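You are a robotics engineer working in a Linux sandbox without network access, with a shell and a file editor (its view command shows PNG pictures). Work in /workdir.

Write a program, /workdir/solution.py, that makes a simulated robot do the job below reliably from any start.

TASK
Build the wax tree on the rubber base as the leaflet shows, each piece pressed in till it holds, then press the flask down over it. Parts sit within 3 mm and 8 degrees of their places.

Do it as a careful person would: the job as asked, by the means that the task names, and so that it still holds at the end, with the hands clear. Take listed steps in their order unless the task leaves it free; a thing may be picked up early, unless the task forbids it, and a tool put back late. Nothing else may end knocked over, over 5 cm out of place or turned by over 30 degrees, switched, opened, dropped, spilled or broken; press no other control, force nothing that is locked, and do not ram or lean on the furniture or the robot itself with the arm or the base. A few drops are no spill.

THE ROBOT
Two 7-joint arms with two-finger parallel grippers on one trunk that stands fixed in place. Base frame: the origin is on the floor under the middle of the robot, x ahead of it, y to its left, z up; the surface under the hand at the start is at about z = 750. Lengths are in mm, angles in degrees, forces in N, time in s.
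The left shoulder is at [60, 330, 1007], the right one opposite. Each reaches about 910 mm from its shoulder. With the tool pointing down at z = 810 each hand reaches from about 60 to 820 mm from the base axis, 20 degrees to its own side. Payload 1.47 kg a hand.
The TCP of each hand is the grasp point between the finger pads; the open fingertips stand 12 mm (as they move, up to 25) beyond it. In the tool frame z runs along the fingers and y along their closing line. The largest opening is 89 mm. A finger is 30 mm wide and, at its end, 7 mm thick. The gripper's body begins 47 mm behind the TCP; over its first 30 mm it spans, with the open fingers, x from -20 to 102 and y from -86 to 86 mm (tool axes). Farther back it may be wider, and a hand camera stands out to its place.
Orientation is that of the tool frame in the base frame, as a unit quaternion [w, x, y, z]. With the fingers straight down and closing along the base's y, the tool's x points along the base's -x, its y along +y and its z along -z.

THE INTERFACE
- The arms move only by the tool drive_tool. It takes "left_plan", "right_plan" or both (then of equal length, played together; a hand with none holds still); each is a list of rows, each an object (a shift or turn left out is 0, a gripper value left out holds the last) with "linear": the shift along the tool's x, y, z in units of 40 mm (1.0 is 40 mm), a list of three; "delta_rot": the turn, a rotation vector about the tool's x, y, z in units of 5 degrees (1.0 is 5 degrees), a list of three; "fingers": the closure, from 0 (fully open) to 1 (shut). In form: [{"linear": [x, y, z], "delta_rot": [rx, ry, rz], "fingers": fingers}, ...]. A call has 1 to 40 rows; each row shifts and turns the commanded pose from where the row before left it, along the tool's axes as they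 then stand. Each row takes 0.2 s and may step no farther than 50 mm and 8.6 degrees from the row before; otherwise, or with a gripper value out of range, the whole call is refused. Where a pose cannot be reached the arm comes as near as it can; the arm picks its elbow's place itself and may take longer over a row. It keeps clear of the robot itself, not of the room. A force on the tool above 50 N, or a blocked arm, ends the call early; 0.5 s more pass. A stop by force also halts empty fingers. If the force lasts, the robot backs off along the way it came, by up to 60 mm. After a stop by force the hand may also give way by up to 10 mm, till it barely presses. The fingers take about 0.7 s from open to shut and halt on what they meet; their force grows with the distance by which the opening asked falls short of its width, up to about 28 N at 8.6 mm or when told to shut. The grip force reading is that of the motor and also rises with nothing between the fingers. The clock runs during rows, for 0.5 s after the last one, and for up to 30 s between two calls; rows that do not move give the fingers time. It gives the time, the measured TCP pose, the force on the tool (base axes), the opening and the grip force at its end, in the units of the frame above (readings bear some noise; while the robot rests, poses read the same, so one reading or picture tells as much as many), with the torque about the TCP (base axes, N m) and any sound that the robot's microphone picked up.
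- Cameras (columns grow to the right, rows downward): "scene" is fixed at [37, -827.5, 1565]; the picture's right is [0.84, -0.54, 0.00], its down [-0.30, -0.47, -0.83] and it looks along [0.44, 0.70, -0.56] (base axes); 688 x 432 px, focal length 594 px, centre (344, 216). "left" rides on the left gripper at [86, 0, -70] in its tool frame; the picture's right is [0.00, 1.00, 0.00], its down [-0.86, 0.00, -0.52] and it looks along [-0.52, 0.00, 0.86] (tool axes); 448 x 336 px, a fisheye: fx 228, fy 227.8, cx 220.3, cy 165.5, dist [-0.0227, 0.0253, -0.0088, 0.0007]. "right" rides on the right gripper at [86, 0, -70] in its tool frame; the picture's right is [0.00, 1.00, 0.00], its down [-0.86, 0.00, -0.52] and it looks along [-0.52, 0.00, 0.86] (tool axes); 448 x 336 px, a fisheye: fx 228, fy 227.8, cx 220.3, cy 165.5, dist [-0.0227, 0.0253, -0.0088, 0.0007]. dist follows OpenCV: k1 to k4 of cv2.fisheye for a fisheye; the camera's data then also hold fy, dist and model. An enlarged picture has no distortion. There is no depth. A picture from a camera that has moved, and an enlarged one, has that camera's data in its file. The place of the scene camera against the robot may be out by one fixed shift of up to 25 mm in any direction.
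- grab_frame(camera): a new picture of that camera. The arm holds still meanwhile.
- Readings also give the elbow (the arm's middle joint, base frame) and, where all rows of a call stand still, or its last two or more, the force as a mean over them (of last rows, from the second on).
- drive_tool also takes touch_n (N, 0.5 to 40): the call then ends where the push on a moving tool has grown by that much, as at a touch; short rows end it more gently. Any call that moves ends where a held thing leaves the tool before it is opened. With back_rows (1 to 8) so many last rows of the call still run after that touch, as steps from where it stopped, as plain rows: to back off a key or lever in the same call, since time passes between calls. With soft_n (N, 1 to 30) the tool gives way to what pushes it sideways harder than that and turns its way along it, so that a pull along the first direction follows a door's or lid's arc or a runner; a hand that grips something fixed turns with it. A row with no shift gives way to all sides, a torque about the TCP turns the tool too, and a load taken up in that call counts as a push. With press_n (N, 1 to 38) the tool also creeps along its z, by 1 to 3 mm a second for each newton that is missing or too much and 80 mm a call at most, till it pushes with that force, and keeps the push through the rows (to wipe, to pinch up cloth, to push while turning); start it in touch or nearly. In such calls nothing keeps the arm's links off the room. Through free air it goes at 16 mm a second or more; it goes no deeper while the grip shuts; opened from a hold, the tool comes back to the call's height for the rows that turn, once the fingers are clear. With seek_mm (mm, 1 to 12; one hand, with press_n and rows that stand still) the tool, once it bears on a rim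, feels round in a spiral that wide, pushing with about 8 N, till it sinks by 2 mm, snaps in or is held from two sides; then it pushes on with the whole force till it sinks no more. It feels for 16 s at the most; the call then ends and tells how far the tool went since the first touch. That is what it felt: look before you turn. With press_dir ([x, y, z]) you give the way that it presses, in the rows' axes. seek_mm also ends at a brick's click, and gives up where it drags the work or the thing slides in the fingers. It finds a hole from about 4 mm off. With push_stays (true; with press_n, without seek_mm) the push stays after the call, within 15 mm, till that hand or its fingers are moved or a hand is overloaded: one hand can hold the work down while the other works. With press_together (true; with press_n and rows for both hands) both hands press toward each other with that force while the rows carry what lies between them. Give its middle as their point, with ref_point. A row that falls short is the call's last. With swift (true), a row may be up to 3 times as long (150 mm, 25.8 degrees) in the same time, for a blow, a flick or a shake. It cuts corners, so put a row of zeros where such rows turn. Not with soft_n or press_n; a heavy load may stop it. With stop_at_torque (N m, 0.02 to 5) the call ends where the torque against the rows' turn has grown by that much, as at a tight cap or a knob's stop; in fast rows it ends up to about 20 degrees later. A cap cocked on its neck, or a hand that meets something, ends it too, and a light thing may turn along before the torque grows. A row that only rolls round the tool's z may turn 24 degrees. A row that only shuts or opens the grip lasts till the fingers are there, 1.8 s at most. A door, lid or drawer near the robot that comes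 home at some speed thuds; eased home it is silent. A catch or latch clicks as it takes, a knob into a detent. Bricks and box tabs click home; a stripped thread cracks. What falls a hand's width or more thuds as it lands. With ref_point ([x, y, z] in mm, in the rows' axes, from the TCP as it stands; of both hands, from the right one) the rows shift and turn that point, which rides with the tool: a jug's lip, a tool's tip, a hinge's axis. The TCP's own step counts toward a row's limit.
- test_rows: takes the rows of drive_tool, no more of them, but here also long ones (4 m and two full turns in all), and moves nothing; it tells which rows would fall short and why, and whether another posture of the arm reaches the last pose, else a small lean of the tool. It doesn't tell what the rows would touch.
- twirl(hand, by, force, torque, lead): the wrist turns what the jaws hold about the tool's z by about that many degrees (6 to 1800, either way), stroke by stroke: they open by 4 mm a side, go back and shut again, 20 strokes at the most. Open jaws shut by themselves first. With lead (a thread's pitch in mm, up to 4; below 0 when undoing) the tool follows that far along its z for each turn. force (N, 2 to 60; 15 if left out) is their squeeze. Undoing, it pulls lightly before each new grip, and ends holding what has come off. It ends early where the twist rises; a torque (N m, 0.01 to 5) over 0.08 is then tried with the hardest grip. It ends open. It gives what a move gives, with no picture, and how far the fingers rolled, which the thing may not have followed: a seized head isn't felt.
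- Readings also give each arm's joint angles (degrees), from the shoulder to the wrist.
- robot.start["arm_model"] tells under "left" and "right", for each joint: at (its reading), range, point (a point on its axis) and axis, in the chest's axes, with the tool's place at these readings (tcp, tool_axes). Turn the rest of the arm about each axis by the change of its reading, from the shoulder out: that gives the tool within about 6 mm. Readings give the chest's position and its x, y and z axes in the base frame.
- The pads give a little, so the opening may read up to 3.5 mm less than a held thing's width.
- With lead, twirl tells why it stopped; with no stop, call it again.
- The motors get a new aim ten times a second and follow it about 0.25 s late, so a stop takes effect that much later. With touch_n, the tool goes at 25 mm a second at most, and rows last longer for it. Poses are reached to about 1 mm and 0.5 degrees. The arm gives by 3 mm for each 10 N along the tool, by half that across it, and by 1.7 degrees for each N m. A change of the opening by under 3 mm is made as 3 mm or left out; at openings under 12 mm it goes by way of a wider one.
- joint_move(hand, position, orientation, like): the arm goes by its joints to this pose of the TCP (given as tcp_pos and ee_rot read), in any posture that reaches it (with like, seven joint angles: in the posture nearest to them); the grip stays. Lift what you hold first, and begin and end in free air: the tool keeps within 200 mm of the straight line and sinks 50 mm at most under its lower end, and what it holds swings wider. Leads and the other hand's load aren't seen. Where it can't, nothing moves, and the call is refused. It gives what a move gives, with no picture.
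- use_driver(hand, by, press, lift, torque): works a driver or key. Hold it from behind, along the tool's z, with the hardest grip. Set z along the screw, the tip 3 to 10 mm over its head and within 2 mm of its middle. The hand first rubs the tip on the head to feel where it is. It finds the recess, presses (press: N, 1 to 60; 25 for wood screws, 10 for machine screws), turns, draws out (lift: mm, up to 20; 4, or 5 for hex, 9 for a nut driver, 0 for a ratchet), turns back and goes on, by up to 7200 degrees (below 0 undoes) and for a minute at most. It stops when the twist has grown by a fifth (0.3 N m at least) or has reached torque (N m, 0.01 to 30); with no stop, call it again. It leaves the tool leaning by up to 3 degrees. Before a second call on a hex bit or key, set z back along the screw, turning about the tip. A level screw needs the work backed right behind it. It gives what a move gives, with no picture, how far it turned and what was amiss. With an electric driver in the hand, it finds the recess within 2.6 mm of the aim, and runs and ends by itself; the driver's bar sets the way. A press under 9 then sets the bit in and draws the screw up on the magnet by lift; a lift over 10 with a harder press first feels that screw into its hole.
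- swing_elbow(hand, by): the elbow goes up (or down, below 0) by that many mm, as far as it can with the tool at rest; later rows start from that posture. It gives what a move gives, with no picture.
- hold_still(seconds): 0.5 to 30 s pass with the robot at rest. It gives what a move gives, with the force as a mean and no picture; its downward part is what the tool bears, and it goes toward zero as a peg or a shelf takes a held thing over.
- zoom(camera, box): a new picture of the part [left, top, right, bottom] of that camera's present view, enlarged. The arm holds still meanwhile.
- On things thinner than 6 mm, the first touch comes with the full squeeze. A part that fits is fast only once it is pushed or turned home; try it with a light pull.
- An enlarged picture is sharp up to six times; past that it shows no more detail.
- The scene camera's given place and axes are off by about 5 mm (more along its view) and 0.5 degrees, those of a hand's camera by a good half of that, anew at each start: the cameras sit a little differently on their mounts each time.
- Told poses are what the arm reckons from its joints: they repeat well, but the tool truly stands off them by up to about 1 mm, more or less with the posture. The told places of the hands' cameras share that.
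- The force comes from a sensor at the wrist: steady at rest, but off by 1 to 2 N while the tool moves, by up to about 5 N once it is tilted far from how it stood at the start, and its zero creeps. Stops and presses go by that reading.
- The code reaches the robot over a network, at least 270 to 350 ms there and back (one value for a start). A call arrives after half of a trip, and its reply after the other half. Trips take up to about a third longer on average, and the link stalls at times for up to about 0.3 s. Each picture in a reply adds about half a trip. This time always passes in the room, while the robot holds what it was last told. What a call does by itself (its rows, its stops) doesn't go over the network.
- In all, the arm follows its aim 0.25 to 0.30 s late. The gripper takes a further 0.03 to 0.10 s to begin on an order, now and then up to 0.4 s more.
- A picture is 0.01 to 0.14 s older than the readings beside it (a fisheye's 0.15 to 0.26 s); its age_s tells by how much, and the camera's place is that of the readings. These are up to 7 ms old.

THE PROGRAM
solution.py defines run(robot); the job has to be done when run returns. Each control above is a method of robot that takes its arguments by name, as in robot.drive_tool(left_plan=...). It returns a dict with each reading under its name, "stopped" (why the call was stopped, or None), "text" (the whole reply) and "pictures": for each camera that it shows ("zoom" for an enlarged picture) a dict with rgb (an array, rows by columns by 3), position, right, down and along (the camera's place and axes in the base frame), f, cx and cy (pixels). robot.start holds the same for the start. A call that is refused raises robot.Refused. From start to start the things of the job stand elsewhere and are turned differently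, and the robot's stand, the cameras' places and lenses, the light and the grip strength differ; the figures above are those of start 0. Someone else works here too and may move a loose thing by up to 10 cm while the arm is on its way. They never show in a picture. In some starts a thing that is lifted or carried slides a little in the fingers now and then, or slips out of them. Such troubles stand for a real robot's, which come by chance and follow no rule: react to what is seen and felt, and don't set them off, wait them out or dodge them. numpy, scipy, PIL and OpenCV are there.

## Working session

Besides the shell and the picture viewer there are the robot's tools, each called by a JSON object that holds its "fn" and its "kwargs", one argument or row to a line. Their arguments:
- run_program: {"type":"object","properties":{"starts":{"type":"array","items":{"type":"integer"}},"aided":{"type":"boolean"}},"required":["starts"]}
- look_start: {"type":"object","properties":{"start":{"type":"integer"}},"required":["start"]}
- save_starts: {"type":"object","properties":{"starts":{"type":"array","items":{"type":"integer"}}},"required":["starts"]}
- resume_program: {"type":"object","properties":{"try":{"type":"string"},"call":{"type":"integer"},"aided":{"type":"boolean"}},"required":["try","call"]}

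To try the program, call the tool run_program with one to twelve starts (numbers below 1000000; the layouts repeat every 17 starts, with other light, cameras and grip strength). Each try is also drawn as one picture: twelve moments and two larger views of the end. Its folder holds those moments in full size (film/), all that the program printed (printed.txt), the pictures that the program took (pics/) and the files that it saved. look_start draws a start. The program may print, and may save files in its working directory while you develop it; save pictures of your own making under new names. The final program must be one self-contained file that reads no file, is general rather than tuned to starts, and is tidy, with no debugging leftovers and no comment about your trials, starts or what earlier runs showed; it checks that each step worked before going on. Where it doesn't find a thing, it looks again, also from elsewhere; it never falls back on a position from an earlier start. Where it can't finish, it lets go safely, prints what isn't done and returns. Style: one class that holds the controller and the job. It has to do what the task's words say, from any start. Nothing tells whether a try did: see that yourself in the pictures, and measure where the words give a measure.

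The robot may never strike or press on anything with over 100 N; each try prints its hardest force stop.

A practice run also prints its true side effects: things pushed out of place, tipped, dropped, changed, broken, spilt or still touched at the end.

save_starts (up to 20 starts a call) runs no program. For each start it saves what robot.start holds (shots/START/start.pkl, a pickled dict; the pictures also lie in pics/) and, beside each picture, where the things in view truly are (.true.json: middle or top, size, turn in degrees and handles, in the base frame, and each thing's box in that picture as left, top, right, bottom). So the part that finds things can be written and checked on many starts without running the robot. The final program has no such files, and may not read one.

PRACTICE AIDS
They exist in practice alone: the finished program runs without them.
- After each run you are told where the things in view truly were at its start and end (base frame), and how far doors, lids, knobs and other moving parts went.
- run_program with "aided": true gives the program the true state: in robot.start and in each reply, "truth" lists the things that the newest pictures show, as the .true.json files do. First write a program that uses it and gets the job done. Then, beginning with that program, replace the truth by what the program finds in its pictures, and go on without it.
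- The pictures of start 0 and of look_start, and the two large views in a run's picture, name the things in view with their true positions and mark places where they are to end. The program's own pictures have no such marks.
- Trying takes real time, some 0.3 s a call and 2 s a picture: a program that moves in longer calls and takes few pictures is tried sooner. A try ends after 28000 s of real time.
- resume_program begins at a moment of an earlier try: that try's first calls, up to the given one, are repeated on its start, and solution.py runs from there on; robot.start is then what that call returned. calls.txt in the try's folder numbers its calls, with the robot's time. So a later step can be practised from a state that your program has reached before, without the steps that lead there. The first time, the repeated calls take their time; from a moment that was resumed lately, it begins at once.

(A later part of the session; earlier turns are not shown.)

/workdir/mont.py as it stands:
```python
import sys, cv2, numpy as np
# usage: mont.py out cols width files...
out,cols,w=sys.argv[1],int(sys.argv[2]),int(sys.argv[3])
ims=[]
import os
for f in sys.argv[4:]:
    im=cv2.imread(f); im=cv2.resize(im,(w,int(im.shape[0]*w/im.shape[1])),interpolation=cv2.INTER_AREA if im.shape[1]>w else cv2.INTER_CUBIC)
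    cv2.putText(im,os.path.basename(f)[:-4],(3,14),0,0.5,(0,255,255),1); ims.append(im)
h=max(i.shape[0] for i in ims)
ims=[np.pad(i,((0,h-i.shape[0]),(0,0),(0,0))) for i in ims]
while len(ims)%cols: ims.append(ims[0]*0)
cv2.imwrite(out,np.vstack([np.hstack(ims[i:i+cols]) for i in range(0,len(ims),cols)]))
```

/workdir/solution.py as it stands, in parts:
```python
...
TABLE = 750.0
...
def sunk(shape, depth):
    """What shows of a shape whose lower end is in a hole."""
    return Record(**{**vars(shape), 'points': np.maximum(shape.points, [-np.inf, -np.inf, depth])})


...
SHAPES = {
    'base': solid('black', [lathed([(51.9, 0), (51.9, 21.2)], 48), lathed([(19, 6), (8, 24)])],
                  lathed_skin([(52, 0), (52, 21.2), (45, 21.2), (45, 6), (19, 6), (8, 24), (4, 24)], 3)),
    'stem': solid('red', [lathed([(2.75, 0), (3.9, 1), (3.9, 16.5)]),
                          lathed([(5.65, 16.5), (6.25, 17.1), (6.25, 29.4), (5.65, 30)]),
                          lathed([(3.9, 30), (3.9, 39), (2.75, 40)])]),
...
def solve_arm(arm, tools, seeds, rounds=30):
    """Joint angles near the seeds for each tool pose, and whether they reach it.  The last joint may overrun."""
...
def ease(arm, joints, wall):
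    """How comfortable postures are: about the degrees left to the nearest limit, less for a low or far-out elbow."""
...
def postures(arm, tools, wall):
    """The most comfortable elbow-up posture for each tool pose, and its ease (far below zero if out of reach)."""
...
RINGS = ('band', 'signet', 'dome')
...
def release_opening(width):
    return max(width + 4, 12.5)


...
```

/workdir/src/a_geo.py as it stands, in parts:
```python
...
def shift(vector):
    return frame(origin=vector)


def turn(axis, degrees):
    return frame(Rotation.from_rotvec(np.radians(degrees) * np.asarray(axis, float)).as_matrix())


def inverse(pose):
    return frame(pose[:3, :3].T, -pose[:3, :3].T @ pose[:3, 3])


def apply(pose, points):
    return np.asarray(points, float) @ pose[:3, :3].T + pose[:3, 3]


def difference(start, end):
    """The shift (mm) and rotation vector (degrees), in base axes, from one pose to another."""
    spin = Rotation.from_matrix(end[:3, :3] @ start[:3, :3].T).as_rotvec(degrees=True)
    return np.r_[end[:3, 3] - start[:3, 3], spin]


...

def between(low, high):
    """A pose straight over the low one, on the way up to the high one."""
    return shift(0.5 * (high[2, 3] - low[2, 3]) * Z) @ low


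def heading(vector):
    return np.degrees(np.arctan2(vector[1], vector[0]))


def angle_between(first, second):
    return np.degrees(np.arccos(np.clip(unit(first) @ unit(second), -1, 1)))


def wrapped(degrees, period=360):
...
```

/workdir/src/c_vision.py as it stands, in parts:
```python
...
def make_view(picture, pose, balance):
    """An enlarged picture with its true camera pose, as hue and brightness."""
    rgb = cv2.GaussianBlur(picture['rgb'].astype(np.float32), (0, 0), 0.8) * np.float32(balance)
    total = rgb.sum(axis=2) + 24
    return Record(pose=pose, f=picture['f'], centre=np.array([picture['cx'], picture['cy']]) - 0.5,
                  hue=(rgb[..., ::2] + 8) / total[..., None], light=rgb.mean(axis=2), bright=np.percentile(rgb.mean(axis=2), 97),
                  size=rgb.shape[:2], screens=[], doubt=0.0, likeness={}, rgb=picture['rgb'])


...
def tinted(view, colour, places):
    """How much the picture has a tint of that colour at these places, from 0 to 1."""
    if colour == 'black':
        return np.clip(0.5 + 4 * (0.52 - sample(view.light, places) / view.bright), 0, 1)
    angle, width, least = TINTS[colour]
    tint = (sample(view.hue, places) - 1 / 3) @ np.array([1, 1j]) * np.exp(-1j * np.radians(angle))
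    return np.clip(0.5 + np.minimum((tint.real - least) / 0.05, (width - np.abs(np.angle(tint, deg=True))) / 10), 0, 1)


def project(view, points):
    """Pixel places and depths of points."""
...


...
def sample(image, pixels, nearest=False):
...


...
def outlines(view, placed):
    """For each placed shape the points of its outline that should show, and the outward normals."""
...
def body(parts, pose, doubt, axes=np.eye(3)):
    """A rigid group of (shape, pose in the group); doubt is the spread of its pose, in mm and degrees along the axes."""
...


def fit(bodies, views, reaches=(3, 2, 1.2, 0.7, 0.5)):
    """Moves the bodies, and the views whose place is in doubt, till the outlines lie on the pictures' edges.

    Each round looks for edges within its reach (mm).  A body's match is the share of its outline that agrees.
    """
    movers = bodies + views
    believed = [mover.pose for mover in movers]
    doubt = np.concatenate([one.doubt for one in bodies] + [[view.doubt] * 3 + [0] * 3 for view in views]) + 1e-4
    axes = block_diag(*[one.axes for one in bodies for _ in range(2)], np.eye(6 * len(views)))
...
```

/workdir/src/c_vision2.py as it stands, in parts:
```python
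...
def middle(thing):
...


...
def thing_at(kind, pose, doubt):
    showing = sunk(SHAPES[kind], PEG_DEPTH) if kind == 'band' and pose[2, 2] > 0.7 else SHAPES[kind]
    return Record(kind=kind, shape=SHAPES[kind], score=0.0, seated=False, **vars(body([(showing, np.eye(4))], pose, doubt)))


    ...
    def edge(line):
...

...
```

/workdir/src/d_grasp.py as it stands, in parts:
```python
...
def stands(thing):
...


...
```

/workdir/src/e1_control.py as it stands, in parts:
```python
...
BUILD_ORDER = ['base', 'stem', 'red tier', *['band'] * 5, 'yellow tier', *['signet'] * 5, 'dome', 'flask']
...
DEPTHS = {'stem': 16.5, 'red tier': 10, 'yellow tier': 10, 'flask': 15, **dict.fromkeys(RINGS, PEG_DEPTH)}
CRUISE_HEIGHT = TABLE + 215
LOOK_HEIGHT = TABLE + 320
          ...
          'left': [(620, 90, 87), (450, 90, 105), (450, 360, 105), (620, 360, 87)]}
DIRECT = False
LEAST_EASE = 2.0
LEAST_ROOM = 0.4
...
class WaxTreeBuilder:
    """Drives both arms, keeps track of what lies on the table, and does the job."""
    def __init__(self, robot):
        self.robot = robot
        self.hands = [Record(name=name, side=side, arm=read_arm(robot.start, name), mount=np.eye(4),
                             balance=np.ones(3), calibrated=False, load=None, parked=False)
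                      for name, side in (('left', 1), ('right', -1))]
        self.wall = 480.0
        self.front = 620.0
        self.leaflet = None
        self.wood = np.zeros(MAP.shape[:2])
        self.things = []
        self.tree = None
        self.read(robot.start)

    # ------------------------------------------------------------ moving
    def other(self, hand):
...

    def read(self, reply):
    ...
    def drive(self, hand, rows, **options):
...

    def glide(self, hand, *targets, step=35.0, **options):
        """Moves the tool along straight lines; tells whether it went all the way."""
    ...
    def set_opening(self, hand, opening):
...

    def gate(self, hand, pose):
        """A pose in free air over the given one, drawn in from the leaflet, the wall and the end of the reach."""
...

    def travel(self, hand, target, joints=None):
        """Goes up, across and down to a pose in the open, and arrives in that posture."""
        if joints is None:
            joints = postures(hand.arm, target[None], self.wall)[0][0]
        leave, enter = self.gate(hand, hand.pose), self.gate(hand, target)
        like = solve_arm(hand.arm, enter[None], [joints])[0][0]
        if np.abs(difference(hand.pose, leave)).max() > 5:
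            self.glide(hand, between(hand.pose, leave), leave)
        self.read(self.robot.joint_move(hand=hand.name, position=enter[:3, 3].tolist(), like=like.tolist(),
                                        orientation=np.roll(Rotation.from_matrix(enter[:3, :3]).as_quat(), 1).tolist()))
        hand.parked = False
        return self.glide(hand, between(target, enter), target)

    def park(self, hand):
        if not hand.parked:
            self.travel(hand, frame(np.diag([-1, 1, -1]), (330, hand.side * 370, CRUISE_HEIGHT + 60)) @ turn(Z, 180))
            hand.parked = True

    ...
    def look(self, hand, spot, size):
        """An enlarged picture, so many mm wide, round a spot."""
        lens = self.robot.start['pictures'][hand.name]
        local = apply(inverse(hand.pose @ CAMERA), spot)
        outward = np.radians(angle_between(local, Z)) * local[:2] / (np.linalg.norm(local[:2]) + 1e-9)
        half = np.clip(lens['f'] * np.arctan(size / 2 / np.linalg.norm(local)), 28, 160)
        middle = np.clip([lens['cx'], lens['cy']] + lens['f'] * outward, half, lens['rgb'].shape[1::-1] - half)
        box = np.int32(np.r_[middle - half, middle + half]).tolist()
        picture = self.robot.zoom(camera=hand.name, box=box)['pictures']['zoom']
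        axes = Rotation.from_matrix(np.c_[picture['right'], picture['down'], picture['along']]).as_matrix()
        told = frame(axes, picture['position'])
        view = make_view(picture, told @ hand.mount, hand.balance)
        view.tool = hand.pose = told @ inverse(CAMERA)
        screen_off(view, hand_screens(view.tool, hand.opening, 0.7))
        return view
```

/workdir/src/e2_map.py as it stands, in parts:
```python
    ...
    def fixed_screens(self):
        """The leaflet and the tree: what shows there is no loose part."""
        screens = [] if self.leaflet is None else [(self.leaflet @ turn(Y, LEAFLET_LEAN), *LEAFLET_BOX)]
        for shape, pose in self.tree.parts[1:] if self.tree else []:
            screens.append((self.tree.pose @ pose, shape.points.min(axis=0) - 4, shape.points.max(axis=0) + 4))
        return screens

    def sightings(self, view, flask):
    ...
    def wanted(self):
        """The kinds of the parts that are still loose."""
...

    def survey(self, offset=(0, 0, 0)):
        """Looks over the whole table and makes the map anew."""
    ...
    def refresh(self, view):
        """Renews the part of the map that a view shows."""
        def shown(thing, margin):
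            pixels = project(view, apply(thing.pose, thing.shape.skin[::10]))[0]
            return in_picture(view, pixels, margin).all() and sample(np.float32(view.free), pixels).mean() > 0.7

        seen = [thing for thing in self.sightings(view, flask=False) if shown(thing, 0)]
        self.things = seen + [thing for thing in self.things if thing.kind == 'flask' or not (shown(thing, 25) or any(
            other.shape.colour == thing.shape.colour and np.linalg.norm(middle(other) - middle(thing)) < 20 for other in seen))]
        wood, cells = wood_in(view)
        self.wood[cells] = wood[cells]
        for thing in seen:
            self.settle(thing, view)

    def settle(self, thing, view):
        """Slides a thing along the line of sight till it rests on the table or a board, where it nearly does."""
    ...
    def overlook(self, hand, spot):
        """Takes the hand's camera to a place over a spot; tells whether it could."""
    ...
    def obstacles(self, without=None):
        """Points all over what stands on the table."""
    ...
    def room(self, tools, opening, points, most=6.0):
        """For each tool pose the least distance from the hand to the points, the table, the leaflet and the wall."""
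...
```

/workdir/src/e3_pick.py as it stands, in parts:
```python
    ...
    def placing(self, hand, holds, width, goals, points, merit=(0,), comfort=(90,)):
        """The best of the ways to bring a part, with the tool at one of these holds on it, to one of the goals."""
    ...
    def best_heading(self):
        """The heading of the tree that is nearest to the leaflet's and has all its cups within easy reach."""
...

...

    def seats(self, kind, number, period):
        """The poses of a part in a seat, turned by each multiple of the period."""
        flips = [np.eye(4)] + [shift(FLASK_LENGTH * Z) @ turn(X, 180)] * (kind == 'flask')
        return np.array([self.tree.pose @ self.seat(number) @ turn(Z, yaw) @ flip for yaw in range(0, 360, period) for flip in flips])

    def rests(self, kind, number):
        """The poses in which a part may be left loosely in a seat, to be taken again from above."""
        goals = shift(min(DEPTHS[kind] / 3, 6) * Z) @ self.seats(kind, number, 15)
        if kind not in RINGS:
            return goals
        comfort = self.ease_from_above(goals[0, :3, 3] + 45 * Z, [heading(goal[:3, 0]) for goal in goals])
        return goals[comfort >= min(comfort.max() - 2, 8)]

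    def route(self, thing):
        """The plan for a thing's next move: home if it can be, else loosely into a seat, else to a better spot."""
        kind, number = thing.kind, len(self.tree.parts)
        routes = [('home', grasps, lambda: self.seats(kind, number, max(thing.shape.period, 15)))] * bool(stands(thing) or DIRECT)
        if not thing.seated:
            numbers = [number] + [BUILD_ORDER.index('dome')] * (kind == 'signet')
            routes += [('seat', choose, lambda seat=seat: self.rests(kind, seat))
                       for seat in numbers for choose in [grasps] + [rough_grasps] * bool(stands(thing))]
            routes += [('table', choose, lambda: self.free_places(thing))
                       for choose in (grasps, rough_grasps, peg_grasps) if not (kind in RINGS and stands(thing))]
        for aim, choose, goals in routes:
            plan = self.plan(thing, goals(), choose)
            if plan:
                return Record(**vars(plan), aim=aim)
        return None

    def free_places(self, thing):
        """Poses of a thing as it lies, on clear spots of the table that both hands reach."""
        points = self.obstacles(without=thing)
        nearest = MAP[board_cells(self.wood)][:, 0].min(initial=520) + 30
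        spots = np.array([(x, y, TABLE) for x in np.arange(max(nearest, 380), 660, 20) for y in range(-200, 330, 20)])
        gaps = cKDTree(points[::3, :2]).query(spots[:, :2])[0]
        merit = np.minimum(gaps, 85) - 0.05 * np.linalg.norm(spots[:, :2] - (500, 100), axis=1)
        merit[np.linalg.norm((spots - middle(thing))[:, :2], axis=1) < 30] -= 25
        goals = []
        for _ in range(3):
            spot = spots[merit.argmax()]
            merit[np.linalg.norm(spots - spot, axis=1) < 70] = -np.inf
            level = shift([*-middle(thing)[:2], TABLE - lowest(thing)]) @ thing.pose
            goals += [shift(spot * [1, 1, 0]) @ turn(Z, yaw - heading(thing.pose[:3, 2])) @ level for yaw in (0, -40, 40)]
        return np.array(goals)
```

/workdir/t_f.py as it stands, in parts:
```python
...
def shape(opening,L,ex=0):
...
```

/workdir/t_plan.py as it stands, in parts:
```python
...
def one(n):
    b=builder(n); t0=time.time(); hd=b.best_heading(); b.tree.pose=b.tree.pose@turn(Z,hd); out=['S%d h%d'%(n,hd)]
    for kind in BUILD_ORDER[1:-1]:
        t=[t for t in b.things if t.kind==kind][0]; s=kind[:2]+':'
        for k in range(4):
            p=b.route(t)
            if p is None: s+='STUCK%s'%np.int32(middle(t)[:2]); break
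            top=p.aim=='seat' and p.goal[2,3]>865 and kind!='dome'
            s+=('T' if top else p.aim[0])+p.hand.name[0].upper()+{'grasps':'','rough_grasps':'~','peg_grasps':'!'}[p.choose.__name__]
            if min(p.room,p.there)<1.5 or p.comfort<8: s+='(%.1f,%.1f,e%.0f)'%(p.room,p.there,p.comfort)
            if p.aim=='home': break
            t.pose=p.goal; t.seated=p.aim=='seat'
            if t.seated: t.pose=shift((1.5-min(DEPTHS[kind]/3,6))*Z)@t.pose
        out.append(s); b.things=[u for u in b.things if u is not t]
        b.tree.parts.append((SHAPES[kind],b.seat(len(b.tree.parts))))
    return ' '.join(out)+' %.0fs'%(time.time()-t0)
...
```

View /workdir/v/m1.jpg

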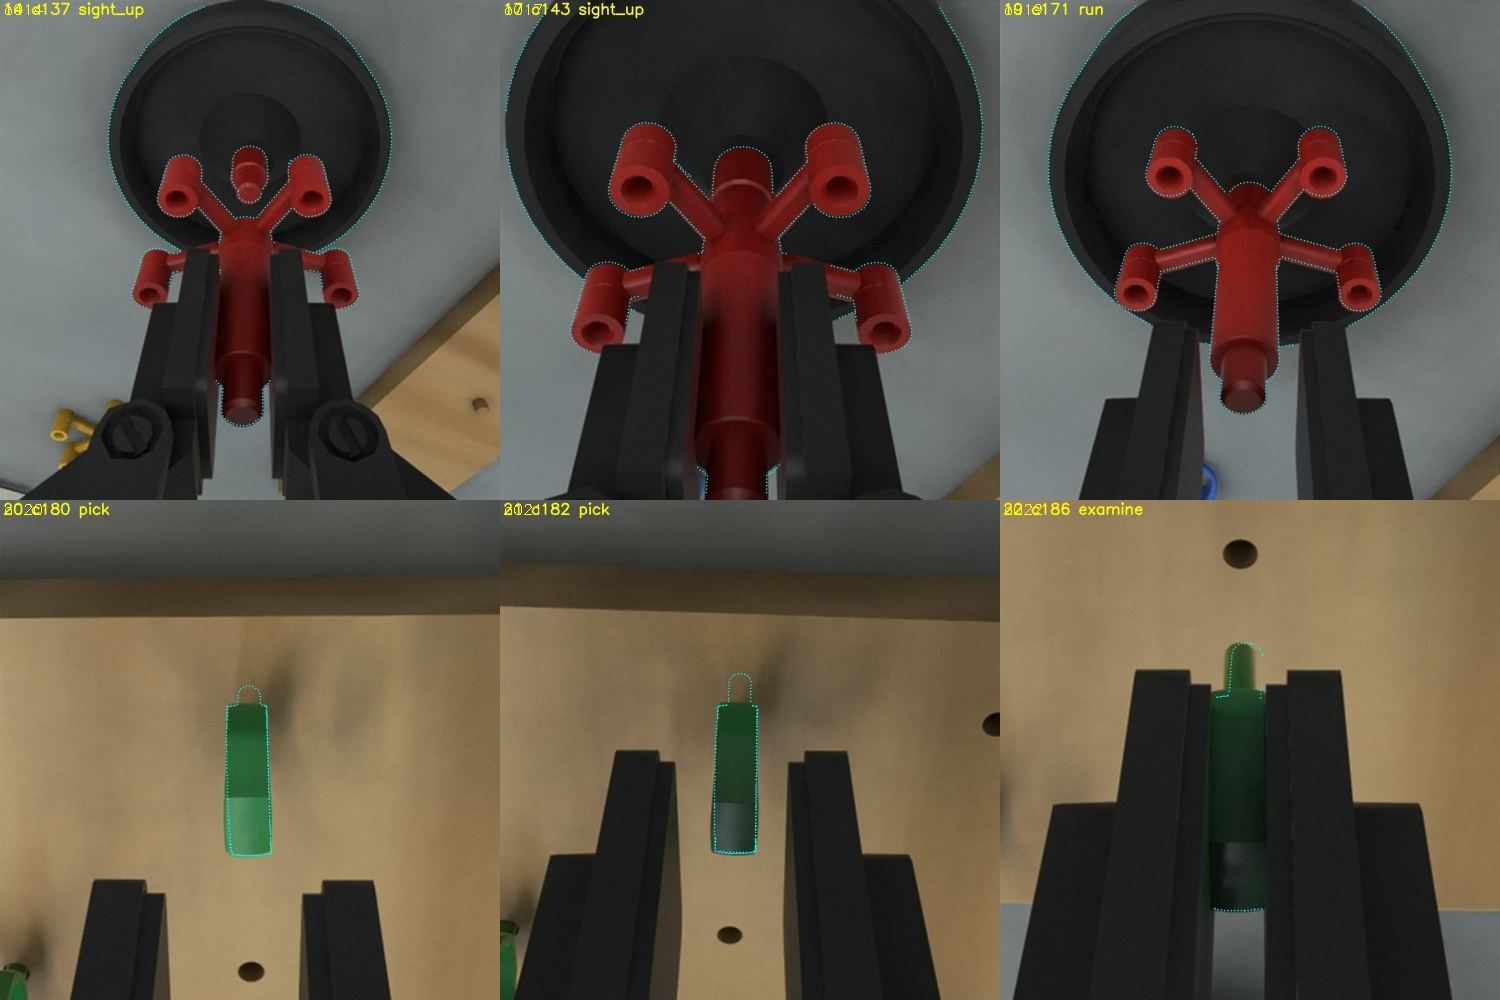

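```bash
cd /workdir
git init -q . 2>/dev/null; mv src/e3_pick.py src/e3_plan.py; rm src/e4_insert.py
python3 - <<'E'
import re
def sub(path, old, new, count=1):
    s=open(path).read(); assert old in s, (path, old); open(path,'w').write(s.replace(old,new,count))
sub('src/a_geo.py','''def between(low, high):''','''def upright(pose, origin):
    """The pose without its tilt, at another origin."""
    return shift(origin) @ turn(Z, heading(pose[:3, 0]))


def between(low, high):''')
sub('src/c_vision2.py','score=0.0, seated=False,','score=0.0, seat=None,')
sub('src/e1_control.py','DIRECT = False\n','')
sub('src/e1_control.py',"mount=np.eye(4),\n","lens=robot.start['pictures'][name], mount=np.eye(4),\n")
sub('src/e1_control.py',"        lens = self.robot.start['pictures'][hand.name]\n","        lens = hand.lens\n")
sub('src/e1_control.py',"        self.tree = None\n","        self.tree = None\n        self.snags = []\n")
s=open('src/e1_control.py').read()
a=s.index('    def travel('); b=s.index('    def park(')
s=s[:a]+'''    def cruise(self, hand, target, joints=None):
        """Goes up and across to the gate of a pose, in the posture that leads down to those joint angles."""
        if joints is None:
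            joints = postures(hand.arm, target[None], self.wall)[0][0]
        leave, enter = self.gate(hand, hand.pose), self.gate(hand, target)
        like = solve_arm(hand.arm, enter[None], [joints])[0][0]
        hand.parked = False
        if np.abs(difference(hand.pose, leave)).max() > 5 and not self.glide(hand, between(hand.pose, leave), leave):
            return False
        quaternion = np.roll(Rotation.from_matrix(enter[:3, :3]).as_quat(), 1)
        try:
            reply = self.robot.joint_move(hand=hand.name, position=enter[:3, 3].tolist(), orientation=quaternion.tolist(), like=like.tolist())
        except self.robot.Refused:
            return False
        return not self.read(reply)['stopped']

    def come_down(self, hand, target):
        return self.glide(hand, between(target, hand.pose), target)

    def travel(self, hand, target, joints=None):
        return self.cruise(hand, target, joints) and self.come_down(hand, target)

    def lower(self, hand, distance, step=0.7):
        """Lowers the hand gently by that far at the most; tells whether it touched something."""
        count = int(np.clip(np.ceil(distance / step), 1, 38))
        rows = [{'linear': (-hand.pose[2, :3] * distance / count / 40).tolist()}] * count
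        return bool(self.drive(hand, rows, touch_n=TOUCH)['stopped'])

'''+s[b:]
s=s.replace("LEAST_EASE = 2.0","TOUCH = 3.0\nPRESSES = (16, 24, 34)\nLEAST_EASE = 2.0")
open('src/e1_control.py','w').write(s)

sub('src/e2_map.py','''        for shape, pose in self.tree.parts[1:] if self.tree else []:
            screens.append((self.tree.pose @ pose, shape.points.min(axis=0) - 4, shape.points.max(axis=0) + 4))
        return screens
''','''        standing = [(shape, self.tree.pose @ pose) for shape, pose in self.tree.parts[1:]] if self.tree else []
        standing += [(thing.shape, thing.pose) for thing in self.things if thing.seat]
        return screens + [(pose, shape.points.min(axis=0) - 4, shape.points.max(axis=0) + 4) for shape, pose in standing]
''')
sub('src/e2_map.py',"        self.things = []\n","        self.things = [thing for thing in self.things if thing.seat]\n")
sub('src/e2_map.py',"if thing.kind == 'flask' or not (","if thing.kind == 'flask' or thing.seat or not (")

s=open('src/e3_plan.py').read()
a=s.index('    def seats('); b=s.index('    def rests(')
s=s[:a]+'''    def seats(self, number, period):
        """The poses of a part in the seat of that number, turned by each multiple of the period."""
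        return np.array([self.tree.pose @ self.seat(number) @ turn(Z, yaw) for yaw in range(0, 360, period)])

'''+s[b:]
s=s.replace("self.seats(kind, number, 15)","self.seats(number, 15)")
a=s.index('    def route('); b=s.index('    def free_places(')
s=s[:a]+'''    def routes(self, thing):
        """The moves that bring a thing on, the best first: their aim, seat, grasps and goal poses."""
        kind, number = thing.kind, len(self.tree.parts)
        if stands(thing):
            homes = self.seats(number, max(thing.shape.period, 15))
            if thing.seat == number:
                yield 'home', number, grasps, homes[[np.argmax(homes[:, :3, 0] @ thing.pose[:3, 0])]]
            yield 'home', number, grasps, homes
        if thing.seat:
            return
        for seat in [number] * (kind != 'flask') + [BUILD_ORDER.index('dome')] * (kind == 'signet'):
            for choose in [grasps] + [rough_grasps] * bool(stands(thing)):
                yield 'seat', seat, choose, self.rests(kind, seat)
        if not (kind in RINGS and stands(thing)):
            for choose in (grasps, rough_grasps, peg_grasps):
                yield 'table', None, choose, self.free_places(thing)

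    def route(self, thing):
        """The plan for a thing's next move; None if it has none."""
        for aim, seat, choose, goals in self.routes(thing):
            plan = self.plan(thing, goals, choose)
            if plan:
                return Record(**vars(plan), aim=aim, seat=seat, goals=goals)
        return None

'''+s[b:]
open('src/e3_plan.py','w').write(s)
E
cat > src/e4_handle.py <<'E'

    # ------------------------------------------------------------ watching the work

    def held_body(self, hand, view, doubt):
        """The hand's load, as a body that may have slid or swung between the pads by so much."""
        load = hand.load
        centre = view.tool @ shift(load.spot)
        return body([(load.shape, shift(-load.spot) @ load.grip)], centre, doubt * load.play, centre[:3, :3])

    def holds(self, hand):
        return hand.load is not None and hand.opening > hand.load.width / 2

    def examine(self, hand, doubt=1.0):
        """Finds how the load sits between the fingers; tells whether it is still there."""
        load = hand.load
        view = self.look(hand, apply(hand.pose @ load.grip, load.shape.middle), 3 * load.shape.middle[2])
        held = self.held_body(hand, view, doubt)
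        fit([held], [view], narrowing(4 * doubt))
        load.grip = inverse(view.tool) @ held.pose @ held.parts[0][1]
        return self.holds(hand)

    def fit_tree(self, view, doubt, others=()):
        """Fits the tree, which may have slid by so much, along with other bodies; tells whether it is there."""
        tree = self.tree
        before = tree.pose
        tree.pose, tree.doubt = upright(before, [*before[:2, 3], TABLE]), np.array([doubt, doubt, 0.3, 0.1, 0.1, doubt])
        seated = [thing for thing in self.things if thing.seat]
        for thing in seated:
            thing.doubt = np.array([doubt, doubt, 0.5, 3, 3, 8])
        fit([tree, *seated, *others], [view], narrowing(3 * doubt))
        for thing in seated:
            thing.pose = upright(thing.pose, apply(tree.pose @ self.seat(thing.seat), LOOSE * Z))
        return tree.match > 0.45

    def sight_up(self, hand, size, doubt):
        """Fits the load and the tree in one picture; tells whether both are there."""
        load = hand.load
        view = self.look(hand, (hand.pose @ load.grip)[:3, 3], size)
        held = self.held_body(hand, view, 0.5)
        there = self.fit_tree(view, doubt, [held])
        load.grip, load.eye = inverse(view.tool) @ held.pose @ held.parts[0][1], apply(inverse(view.tool), view.pose[:3, 3])
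        return there and self.holds(hand)

    def find_tree(self, hand):
        """Makes sure where the tree stands, from where the hand is."""
        view = self.look(hand, apply(self.tree.pose, 50 * Z), 200)
        return self.fit_tree(view, 4, [self.held_body(hand, view, 0)] if hand.load else [])

    def sight_thing(self, hand, thing, doubt):
        """Fits a thing afresh in a close picture; tells whether it still is about where it was."""
        before, view = thing.pose, self.look(hand, middle(thing), 3 * thing.shape.middle[2] + 20 + 40 * bool(thing.seat))
        if thing.seat:
            return self.fit_tree(view, doubt) and thing.match > 0.4
        thing.doubt = doubt * np.array([1, 1, 2, 3, 3, 3])
        fit([thing], [view], narrowing(4 * doubt))
        self.settle(thing, view)
        return thing.match > 0.5 and np.abs(difference(before, thing.pose)).max() < 15

    # ------------------------------------------------------------ handling

    def pick(self, thing, plan):
        """Shuts the fingers on a thing as planned; tells whether they hold it."""
        hand, grasp = plan.hand, plan.grasp
        self.park(self.other(hand))
        if not self.cruise(hand, grasp.tool @ shift(-45 * Z), plan.taking):
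            return False
        self.set_opening(hand, grasp.opening)
        if not self.come_down(hand, grasp.tool @ shift(-45 * Z)):
            return False
        for back, doubt in ((15, 2), (2 * grasp.rests, 0.7)):
            if not self.sight_thing(hand, thing, doubt):
                return False
            grasp = min(plan.choose(thing), key=lambda other: np.abs(difference(grasp.tool, other.tool)).sum())
            if not self.glide(hand, grasp.tool @ shift(-back * Z), step=12 if back > 2 else 4):
                return False
        if grasp.rests:
            self.lower(hand, 5, step=0.5)
        spot = apply(inverse(hand.pose), grasp.spot) * [1, 0, 1]
        grip = shift(spot - apply(inverse(grasp.tool), grasp.spot)) @ inverse(grasp.tool) @ thing.pose
        self.set_opening(hand, 0)
        play = np.array([1, 0.1, 1, 0.3, 3, 0.3] if thing.kind in RINGS and grasp.width < 15 else [1, 0.3, 1, 3, 3, 3])
        hand.load = Record(kind=thing.kind, shape=thing.shape, width=grasp.width, spot=spot, grip=grip, play=play, source=thing.pose)
        self.things = [other for other in self.things if other is not thing]
        return self.holds(hand)

    def lift(self, hand):
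        """Lifts the load clear and sees how it sits; tells whether it came along."""
        return self.glide(hand, shift(25 * Z) @ hand.pose, step=5) and self.examine(hand)

    def twist(self, hand, goal):
        """Turns a load that stands in its seat to the goal's yaw; tells whether there was room for that."""
        now = hand.pose @ hand.load.grip
        axis, yaw = shift(now[:3, 3]), wrapped(heading(goal[:3, 0]) - heading(now[:3, 0]))
        tools = np.array([axis @ turn(Z, part) @ inverse(axis) @ hand.pose for part in np.linspace(0, yaw, int(abs(yaw) / 6.5) + 2)[1:]])
        joints, reached = solve_arm(hand.arm, tools, [hand.joints] * len(tools))
        return (reached.all() and ease(hand.arm, joints, self.wall).min() > 0
                and self.room(tools, hand.opening, self.obstacles()).min() > 0 and self.glide(hand, *tools))

    def insert(self, hand, number, goal, joints):
        """Brings the load into a seat, as far as the goal or as it goes without force; tells whether it is in."""
        load, place = hand.load, inverse(self.tree.pose) @ goal
        depth = self.seat(number)[2, 3] + DEPTHS[load.kind] - place[2, 3]

        def over(height):
            return shift((depth + height) * Z) @ self.tree.pose @ place @ inverse(load.grip)

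        def height():
            return (hand.pose @ load.grip)[2, 3] - (self.tree.pose @ place)[2, 3] - depth

        if not (self.cruise(hand, over(20), joints) and self.find_tree(hand) and self.come_down(hand, over(20))):
            return False
        if not (self.sight_up(hand, 130, 2) and self.glide(hand, over(6), step=8)):
            return False
        for _ in range(4):
            for _ in range(3):
                if not self.sight_up(hand, 90, 1):
                    return False
                miss = difference(hand.pose @ load.grip, over(2.5) @ load.grip)
                self.glide(hand, over(2.5), step=4)
                if np.abs(miss[:2]).max() < 0.5 and abs(miss[2]) < 1.5:
                    break
            self.lower(hand, height() + depth)
            if height() < -3.5:
                return True
            ray = load.grip[:3, 3] - load.eye
            load.grip = shift(ray * -height() / (hand.pose[2, :3] @ ray)) @ load.grip
            self.glide(hand, shift(4 * Z) @ hand.pose, step=4)
        return False

    def press(self, hand):
        """Pushes straight down, harder each time; tells whether the part snapped home."""
        return any('snap' in self.drive(hand, [{}] * 10, press_n=force, press_dir=(-hand.pose[2, :3]).tolist())['text']
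                   for force in PRESSES)

    def release(self, hand):
        """Opens the fingers a little and draws them back."""
        self.set_opening(hand, release_opening(hand.load.width))
        hand.load = None
        self.glide(hand, hand.pose @ shift(-30 * Z), step=8)

    def set_down(self, hand, goal, joints):
        """Puts the load on the table; tells whether it got there."""
        load = hand.load
        if not (self.travel(hand, shift(15 * Z) @ goal @ inverse(load.grip), joints) and self.examine(hand)):
            return False
        self.glide(hand, shift(5 * Z) @ goal @ inverse(load.grip), step=5)
        self.lower(hand, 15)
        self.things.append(thing_at(load.kind, hand.pose @ load.grip, 1))
        self.release(hand)
        return True
E
cat > src/e5_job.py <<'E'

    # ------------------------------------------------------------ the job

    def locate(self, kind):
        """A loose thing of that kind, freshly seen from close by; None if it isn't where the map has it."""
        def snags(thing):
            return sum(np.linalg.norm(middle(thing) - spot) < 25 for spot in self.snags)

        thing = min((thing for thing in self.things if thing.kind == kind), key=lambda thing: (not thing.seat, snags(thing), -middle(thing)[1]))
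        if thing.seat:
            return thing
        spot, known = middle(thing), self.things
        for hand in self.hands[::1 if spot[1] > -80 else -1]:
            self.park(self.other(hand))
            if self.overlook(hand, spot):
                for size in (190, 420):
                    self.refresh(self.look(hand, spot, size))
                    seen = [other for other in self.things if other.kind == kind and not any(other is old for old in known)]
                    if seen:
                        return min(seen, key=lambda other: np.linalg.norm(middle(other) - spot))
                break
        self.things = [other for other in self.things if other is not thing]
        return None

    def move(self, thing, plan):
        """Carries out one move of a thing; tells whether that went as planned."""
        hand, number = plan.hand, len(self.tree.parts)
        if not self.pick(thing, plan):
            return False
        if not (thing.seat == number and self.twist(hand, plan.goal)):
            if not self.lift(hand):
                return False
            way = self.placing(hand, inverse(hand.load.grip)[None], hand.load.width, plan.goals, self.obstacles()) or plan
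            if plan.aim == 'table':
                return self.set_down(hand, way.goal, way.putting)
            if not self.insert(hand, plan.seat, way.goal, way.putting):
                return False
        snapped = plan.aim == 'home' and self.press(hand)
        pose = upright(hand.pose @ hand.load.grip, apply(self.tree.pose @ self.seat(plan.seat), LOOSE * Z))
        self.release(hand)
        part = thing_at(thing.kind, pose, 1)
        part.seat, part.parts = plan.seat, [(sunk(part.shape, DEPTHS[part.kind] * ('tier' not in part.kind)), np.eye(4))]
        self.things.append(part)
        there = self.sight_thing(hand, part, 1)
        if snapped or not there:
            self.things.pop()
        if snapped:
            yaw = heading(part.pose[:3, 0]) - heading(self.tree.pose[:3, 0])
            self.tree.parts.append((part.parts[0][0], upright(turn(Z, wrapped(yaw, part.shape.period)), self.seat(number)[:3, 3])))
        return snapped or there and plan.aim == 'seat'

    def add_part(self):
        """Puts the next part in its place; tells whether it is home."""
        number, kind = len(self.tree.parts), self.wanted()[0]
        for attempt in range(8):
            if not any(thing.kind == kind for thing in self.things):
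                self.survey()
                continue
            thing = self.locate(kind)
            plan = thing and self.route(thing)
            if thing and not (plan and self.move(thing, plan)):
                self.snags.append(middle(thing))
                return False
            if len(self.tree.parts) > number:
                return True
        return False

    def build(self):
        self.survey()
        base = self.locate('base')
        self.things = [thing for thing in self.things if thing is not base]
        self.tree = body([(SHAPES['base'], np.eye(4))], shift([*base.pose[:2, 3], TABLE]), 1)
        self.tree.pose = self.tree.pose @ turn(Z, self.best_heading())
        self.go_on()

    def go_on(self):
        while self.wanted()[1:] and self.add_part():
            pass
E
python3 - <<'E'
def sub(path, old, new, count=1):
    s=open(path).read(); assert old in s, (path, old); open(path,'w').write(s.replace(old,new,count))
sub('/workdir/src/c_vision.py','def fit(bodies','''def narrowing(reach):
    """Ever smaller reaches for a fit, from about this one on."""
    return [step for step in (12, 8, 5, 3, 2, 1.2, 0.7, 0.5) if step <= max(reach, 1.2)]


def fit(bodies''')
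sub('/workdir/src/e1_control.py','CRUISE_HEIGHT =','# How far above its seat a part stands before it is pressed in.\nLOOSE = 1.5\nCRUISE_HEIGHT =')
E
cat > dev/harness.py <<'E'


import time, pickle, traceback, sys
np.set_printoptions(precision=1, suppress=True, linewidth=170)
LOG = open('log.txt', 'w')
STATE = Record(t=0, n=0, truth=[], pics=0, save=True, calls=0, depth=0)
def say(*a):
    print('[%d %.0f]' % (STATE.calls, STATE.t) + ' ' * STATE.depth, *a, file=LOG); LOG.flush()
def overlay_save(view, placed, tag):
    k = 2
    im = cv2.resize(view.rgb[:, :, ::-1].copy(), None, fx=k, fy=k, interpolation=cv2.INTER_CUBIC)
    for o in (outlines(view, placed) if placed else []):
        if len(o[0]):
            for u, v in project(view, o[0])[0]: cv2.circle(im, (int((u + .5) * k), int((v + .5) * k)), 1, (255, 255, 0), -1)
    cv2.putText(im, tag, (130, 28), 0, .9, (0, 255, 255), 2)
    cv2.imwrite('o%04d.jpg' % STATE.calls, im, [1, 85])
def watch(robot):
    for name in ('drive_tool', 'joint_move', 'zoom', 'grab_frame', 'hold_still', 'swing_elbow'):
        def wrap(f, name=name):
            def g(**k):
                try: r = f(**k)
                except robot.Refused as e:
                    say('!! REFUSED', name, str(e)[:300]); raise
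                STATE.calls += 1; STATE.t = r.get('time_s', STATE.t); STATE.last = r
                if r.get('truth'): STATE.truth = r['truth']
                if r.get('stopped'):
                    s = r['stopped']; say(*(('touch', s[11:17]) if 'as much as was asked' in s else ('!! stopped', name, s[:160])))
                for line in r.get('text', '').split('\n'):
                    if 'sound' in line.lower() or 'heard' in line.lower(): say(line[:200], k.get('press_n', ''))
                return r
            return g
        setattr(robot, name, wrap(getattr(robot, name)))
def describe(t):
    return '%s %s tilt %.0f s%.2f m%.2f' % (t.kind, middle(t), angle_between(t.pose[:3, 2], Z), t.score, t.match)
_fit = fit
def fit(bodies, views, reaches=(3, 2, 1.2, 0.7, 0.5)):
    who = sys._getframe(1).f_code.co_name
    if who == 'fit_tree': who = sys._getframe(2).f_code.co_name
    before = [b.pose for b in bodies]
    _fit(bodies, views, reaches)
    if who not in ('recognise', 'calibrate', 'search_tree'):
        if STATE.save:
            for v in views: overlay_save(v, [(s, b.pose @ p) for b in bodies for s, p in b.parts], who)
        say('fit', who, *['| m%.2f n%d %s' % (b.match, b.count, ' '.join('%.1f' % x for x in (difference(p, b.pose).reshape(2, 3) @ b.axes).ravel())) for b, p in zip(bodies, before) if b.doubt.any()])
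def trace(b, *names):
    for name in names:
        def wrap(f, name=name):
            def g(*a, **k):
                t = time.time(); STATE.depth += 1; r = f(*a, **k); STATE.depth -= 1
                h = [x for x in a if any(x is y for y in b.hands)] or [x.hand for x in a if hasattr(x, 'hand')]
                extra = '%s %s o%.1f F%s' % (h[0].name[0], h[0].pose[:3, 3], h[0].opening, h[0].force) if h else ''
                if h and h[0].load and b.tree and name in ('lower', 'press', 'sight_up'):
                    extra += ' tip%s' % (inverse(b.tree.pose) @ h[0].pose @ h[0].load.grip)[:3, 3]
                if name == 'locate' and r: extra = describe(r)
                if name == 'route':
                    extra = a[0].kind + ('' if r is None else ' %s %s %s %s room %.1f %.1f ease %.0f z%s take%s put%s' % (r.aim, r.seat, r.choose.__name__, r.hand.name, r.room, r.there, r.comfort, (r.goal @ inverse(a[0].pose) @ r.grasp.tool)[:3, 2], np.int32(r.taking), np.int32(r.putting)))
                say(name, '!! False' if r is not None and not isinstance(r, Record) and not r and name not in ('lower', 'twist') else r if isinstance(r, (bool, np.bool_, str, type(None))) else '', extra, '(%.0fs)' % (time.time() - t))
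                return r
            return g
        setattr(b, name, wrap(getattr(b, name)))
def checkpoints(b):
    def wrap(f):
        def g(*a):
            pickle.dump({k: v for k, v in vars(b).items() if k != 'robot' and not callable(v)}, open('state_%d.pkl' % STATE.calls, 'wb'))
            say('=== part', len(b.tree.parts) if b.tree else 0, a[0]); return f(*a)
        return g
    b.locate = wrap(b.locate)
TRACED = 'route locate survey pick lift twist insert press lower set_down move sight_up'.split()
def run(robot):
    watch(robot)
    try:
        if 'RESUME' in globals():
            b = object.__new__(WaxTreeBuilder); vars(b).update(pickle.loads(RESUME[1])); b.robot = robot; STATE.calls = RESUME[0]
        else: b = WaxTreeBuilder(robot)
        trace(b, *[n for n in TRACED if hasattr(b, n)]); checkpoints(b)
        if 'experiment' in globals(): experiment(b)
        else: b.go_on() if 'RESUME' in globals() else b.build()
    except Exception:
        say('!! ERROR', traceback.format_exc())
    say('END', [(u['name'][4:10], u['centre'], u['tilt'], u.get('turn')) for u in STATE.truth])
E
cat > res.sh <<'E'
#!/bin/bash
# ./res.sh RUN CALL [dev file] -> solution.py that resumes from that checkpoint
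cd /workdir; ./mk.sh dev/harness.py $3
python3 - <<P >> solution.py
import base64,zlib
print("import base64,zlib\nRESUME=($2,zlib.decompress(base64.b64decode(%r)))"%base64.b64encode(zlib.compress(open('runs/$1/state_$2.pkl','rb').read())))
P
E
chmod +x res.sh; sed -i 's/t.seated=p.aim==.seat./t.seat=p.seat/; s/if t.seated/if t.seat/' t_plan.py; ./mk.sh dev/harness.py; python3 -c "import ast;ast.parse(open('solution.py').read())"; python3 -m pyflakes solution.py 2>&1 | head
```

```text
python3.13: No module named pyflakes
```

{"fn": "run_program", "kwargs": {
  "starts": [0],
  "aided": true
}}

```text
start 0: the program ran to its end; ended at 107 s after 61 calls; force stops 0; side effects: wax stem is still touched; picture: runs/019_start0/film.png
truly, at the start (base frame, mm): rubber sprue base middle [449.0, 167.0, 762.0], turned -129.0 degrees; wax stem middle [558.0, 143.0, 756.0], turned -123.0 degrees; red wax tier middle [628.0, 396.0, 792.0], turned -129.0 degrees; wax band middle [435.0, 24.0, 772.0], turned -90.0 degrees; wax band middle [475.0, -24.0, 772.0], turned -90.0 degrees; wax band middle [515.0, 24.0, 772.0], turned -90.0 degrees; wax band middle [555.0, -24.0, 772.0], turned -90.0 degrees; wax band middle [595.0, 24.0, 772.0], turned -90.0 degrees; yellow wax tier middle [668.0, 202.0, 773.0], turned -43.0 degrees; wax signet middle [691.0, 112.0, 753.0], turned -30.0 degrees; wax signet middle [378.0, 341.0, 753.0], turned 105.0 degrees; wax signet middle [695.0, 44.0, 753.0], turned 95.0 degrees; wax signet middle [397.0, -51.0, 753.0], turned -148.0 degrees; wax signet middle [577.0, 215.0, 753.0], turned 152.0 degrees; wax dome middle [511.0, -55.0, 754.0], turned -112.0 degrees; perforated flask middle [614.0, -151.0, 794.0],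 turned 53.0 degrees
truly, at the end (base frame, mm): rubber sprue base middle [449.0, 167.0, 762.0], turned -129.0 degrees; wax stem middle [423.0, 189.0, 985.0], turned -76.0 degrees; red wax tier middle [628.0, 396.0, 792.0], turned -129.0 degrees; wax band middle [435.0, 24.0, 772.0], turned -90.0 degrees; wax band middle [475.0, -24.0, 772.0], turned -90.0 degrees; wax band middle [515.0, 24.0, 772.0], turned -90.0 degrees; wax band middle [555.0, -24.0, 772.0], turned -90.0 degrees; wax band middle [595.0, 24.0, 772.0], turned -90.0 degrees; yellow wax tier middle [668.0, 202.0, 773.0], turned -43.0 degrees; wax signet middle [378.0, 341.0, 753.0], turned 105.0 degrees; wax signet middle [397.0, -51.0, 753.0], turned -148.0 degrees; wax signet middle [577.0, 215.0, 753.0], turned 152.0 degrees; wax dome middle [511.0, -55.0, 754.0], turned -112.0 degrees; perforated flask middle [614.0, -151.0, 794.0], turned 53.0 degrees; white order box left lid wing middle [424.0, -411.0, 751.0], turned to 0.0 degrees (shut 90.0, open 0.0); pattern board middle [535.0, 0.0, 757.0], turned -90.0 degrees
truly, parts that move: white order box left lid wing turns from 90 (shut) to 0 (open) degrees: 0 at the start, 0 to 0 on the way, 0 at the end
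```

```bash
cd /workdir; cat runs/019_start0/log.txt | cut -c1-220; cat > sh.sh <<'E'
#!/bin/bash
# ./sh.sh RUN cols width call... -> v/m.jpg
cd /workdir; r=$1; c=$2; w=$3; shift 3; f=""; for n in "$@"; do f="$f $(printf runs/$r/o%04d.jpg $n)"; done; python3 mont.py v/m.jpg $c $w $f
E
chmod +x sh.sh; ./sh.sh 019_start0 2 500 57 61
```

```text
[38 54] survey None  (39s)
[38 54] === part 0 base
[42 74] locate  base [448.8 166.7 762. ] tilt 0 s0.94 m0.90 (6s)
[42 74] === part 1 stem
[46 80] locate  stem [557.6 143.7 756.3] tilt 90 s0.89 m1.00 (3s)
[46 80] route  stem seat 1 grasps left room 3.5 0.9 ease 14 z[ 0.4  0.7 -0.5] take[ 7 36  0 99 32 62 45] put[ 92  35 -44 127 -37  55 138] (1s)
[51 91]   fit sight_thing | m1.00 n114 1.1 0.5 0.5 0.6 0.4 0.1
[53 93]   fit sight_thing | m1.00 n100 0.3 0.1 0.2 -0.3 0.3 -0.0
[55 97]    touch row 6 
[55 97]   lower True l [564.9 153.6 779.4] o19.2 F[-0.3  0.1  0.5] (1s)
[56 98]  pick True l [564.9 153.6 779.4] o12.9 F[ 0.1  0.1 -0.1] (8s)
[58 101]   fit examine | m0.77 n124 0.0 0.0 -0.5 0.4 -0.4 0.4
[58 101]  lift True l [564.9 153.  803.9] o12.9 F[-0.2 -0.3  0. ] (2s)
[61 107]   fit find_tree | m0.00 n45 0.0 0.0 0.0 0.0 0.0 0.0
[61 107]  insert !! False l [429.3 167.1 997. ] o12.9 F[ 0.  -0.5 -0.4] (4s)
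[61 107] move !! False l [429.3 167.1 997. ] o12.9 F[ 0.  -0.5 -0.4] (14s)
[61 107] END [('er spr', [449.0, 167.0, 762.0], 0, None), ('stem', [423.0, 189.0, 985.0], 0, None), ('wax ti', [628.0, 396.0, 792.0], 0, None), ('band', [435.0, 24.0, 772.0], 0, None), ('band', [475.0, -24.0, 772.0], 0, [ WARN:0@0.008] global loadsave.cpp:275 findDecoder imread_('runs/019_start0/o0057.jpg'): can't open/read file: check file path/integrity
Traceback (most recent call last):
  File "/workdir/mont.py", line 7, in <module>
    im=cv2.imread(f); im=cv2.resize(im,(w,int(im.shape[0]*w/im.shape[1])),interpolation=cv2.INTER_AREA if im.shape[1]>w else cv2.INTER_CUBIC)
                                              ^^^^^^^^
AttributeError: 'NoneType' object has no attribute 'shape'
```

View /workdir/v/m.jpg

```text
The path /workdir/v/m.jpg does not exist. Please provide a valid path.
```

```bash
cd /workdir; ./sh.sh 019_start0 2 500 58 61
```

```text
(no output)
```

View /workdir/v/m.jpg

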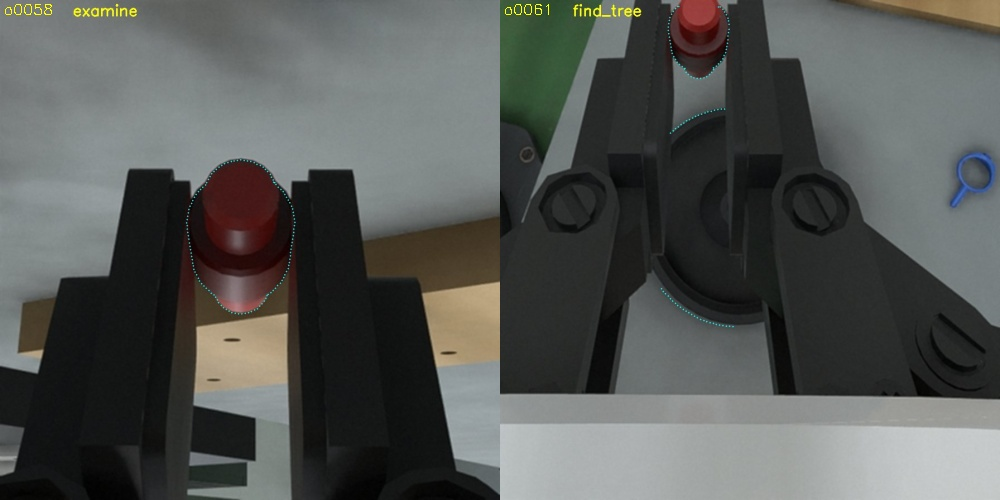

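```bash
cd /workdir; cat > ed.py <<'E'
def sub(path, old, new, count=1):
    path='/workdir/src/'+path+'.py' if '/' not in path else '/workdir/'+path
    s=open(path).read(); assert old in s, (path, old); open(path,'w').write(s.replace(old,new,count))
def span(path, first, nxt, new):
    path='/workdir/src/'+path+'.py' if '/' not in path else '/workdir/'+path
    s=open(path).read(); a=s.index(first); b=s.index(nxt,a+1) if nxt else len(s); open(path,'w').write(s[:a]+new+s[b:])
E
python3 - <<'E'
from ed import *
sub('c_vision',"return np.clip(0.5 + 4 * (0.52 - sample(view.light, places) / view.bright), 0, 1)","return -1.2 * np.log(sample(view.light, places) + 10)")
sub('c_vision',", bright=np.percentile(rgb.mean(axis=2), 97),",",")
sub('c_vision','"""How much the picture has a tint of that colour at these places, from 0 to 1."""','"""How much the picture has a tint of that colour at these places; it falls by about 1 across a clear edge."""')
sub('dev/harness.py',"if r.get('truth'): STATE.truth","if r.get('truth'): STATE.truth")
sub('dev/harness.py',"    say('END', [(u['name'][4:10], u['centre'], u['tilt'], u.get('turn')) for u in STATE.truth])","    say('END')")
E
./res.sh 019_start0 42
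```

```text
(no output)
```

{"fn": "resume_program", "kwargs": {
  "try": "019_start0",
  "call": 42
}}

```text
start 0: the program ran to its end; ended at 668 s after 356 calls; force stops 0; side effects: wax signet is still touched; picture: runs/020_start0/film.png
truly, at the start (base frame, mm): rubber sprue base middle [449.0, 167.0, 762.0], turned -129.0 degrees; wax stem middle [558.0, 143.0, 756.0], turned -123.0 degrees; red wax tier middle [628.0, 396.0, 792.0], turned -129.0 degrees; wax band middle [435.0, 24.0, 772.0], turned -90.0 degrees; wax band middle [475.0, -24.0, 772.0], turned -90.0 degrees; wax band middle [515.0, 24.0, 772.0], turned -90.0 degrees; wax band middle [555.0, -24.0, 772.0], turned -90.0 degrees; wax band middle [595.0, 24.0, 772.0], turned -90.0 degrees; yellow wax tier middle [668.0, 202.0, 773.0], turned -43.0 degrees; wax signet middle [691.0, 112.0, 753.0], turned -30.0 degrees; wax signet middle [378.0, 341.0, 753.0], turned 105.0 degrees; wax signet middle [695.0, 44.0, 753.0], turned 95.0 degrees; wax signet middle [397.0, -51.0, 753.0], turned -148.0 degrees; wax signet middle [577.0, 215.0, 753.0], turned 152.0 degrees; wax dome middle [511.0, -55.0, 754.0], turned -112.0 degrees; perforated flask middle [614.0, -151.0, 794.0], turned 53.0 degrees
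truly, at the end (base frame, mm): rubber sprue base middle [453.0, 167.0, 762.0], turned -131.0 degrees; wax stem middle [453.0, 167.0, 778.0], turned -74.0 degrees; red wax tier middle [455.0, 167.0, 816.0], turned -91.0 degrees; wax band middle [461.0, 142.0, 811.0], turned -93.0 degrees; wax band middle [431.0, 183.0, 811.0], turned 89.0 degrees; wax band middle [461.0, 193.0, 811.0], turned -90.0 degrees; wax band middle [431.0, 152.0, 811.0], turned 86.0 degrees; wax band middle [480.0, 167.0, 811.0], turned -90.0 degrees; yellow wax tier middle [454.0, 170.0, 857.0], turned -19.0 degrees; wax signet middle [480.0, 167.0, 859.0], turned -91.0 degrees; wax signet middle [397.0, -51.0, 753.0], turned -148.0 degrees; wax signet middle [577.0, 216.0, 969.0], turned 151.0 degrees; wax dome middle [511.0, -55.0, 754.0], turned -112.0 degrees; perforated flask middle [614.0, -151.0, 794.0], turned 53.0 degrees; tier board middle [534.0, 352.0, 760.0], turned -88.0 degrees; white order box left lid wing middle [424.0, -411.0, 751.0], turned to 0.0 degrees (shut 90.0, open 0.0)
truly, parts that move: white order box left lid wing turns from 90 (shut) to 0 (open) degrees: 0 at the start, 0 to 0 on the way, 0 at the end
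```

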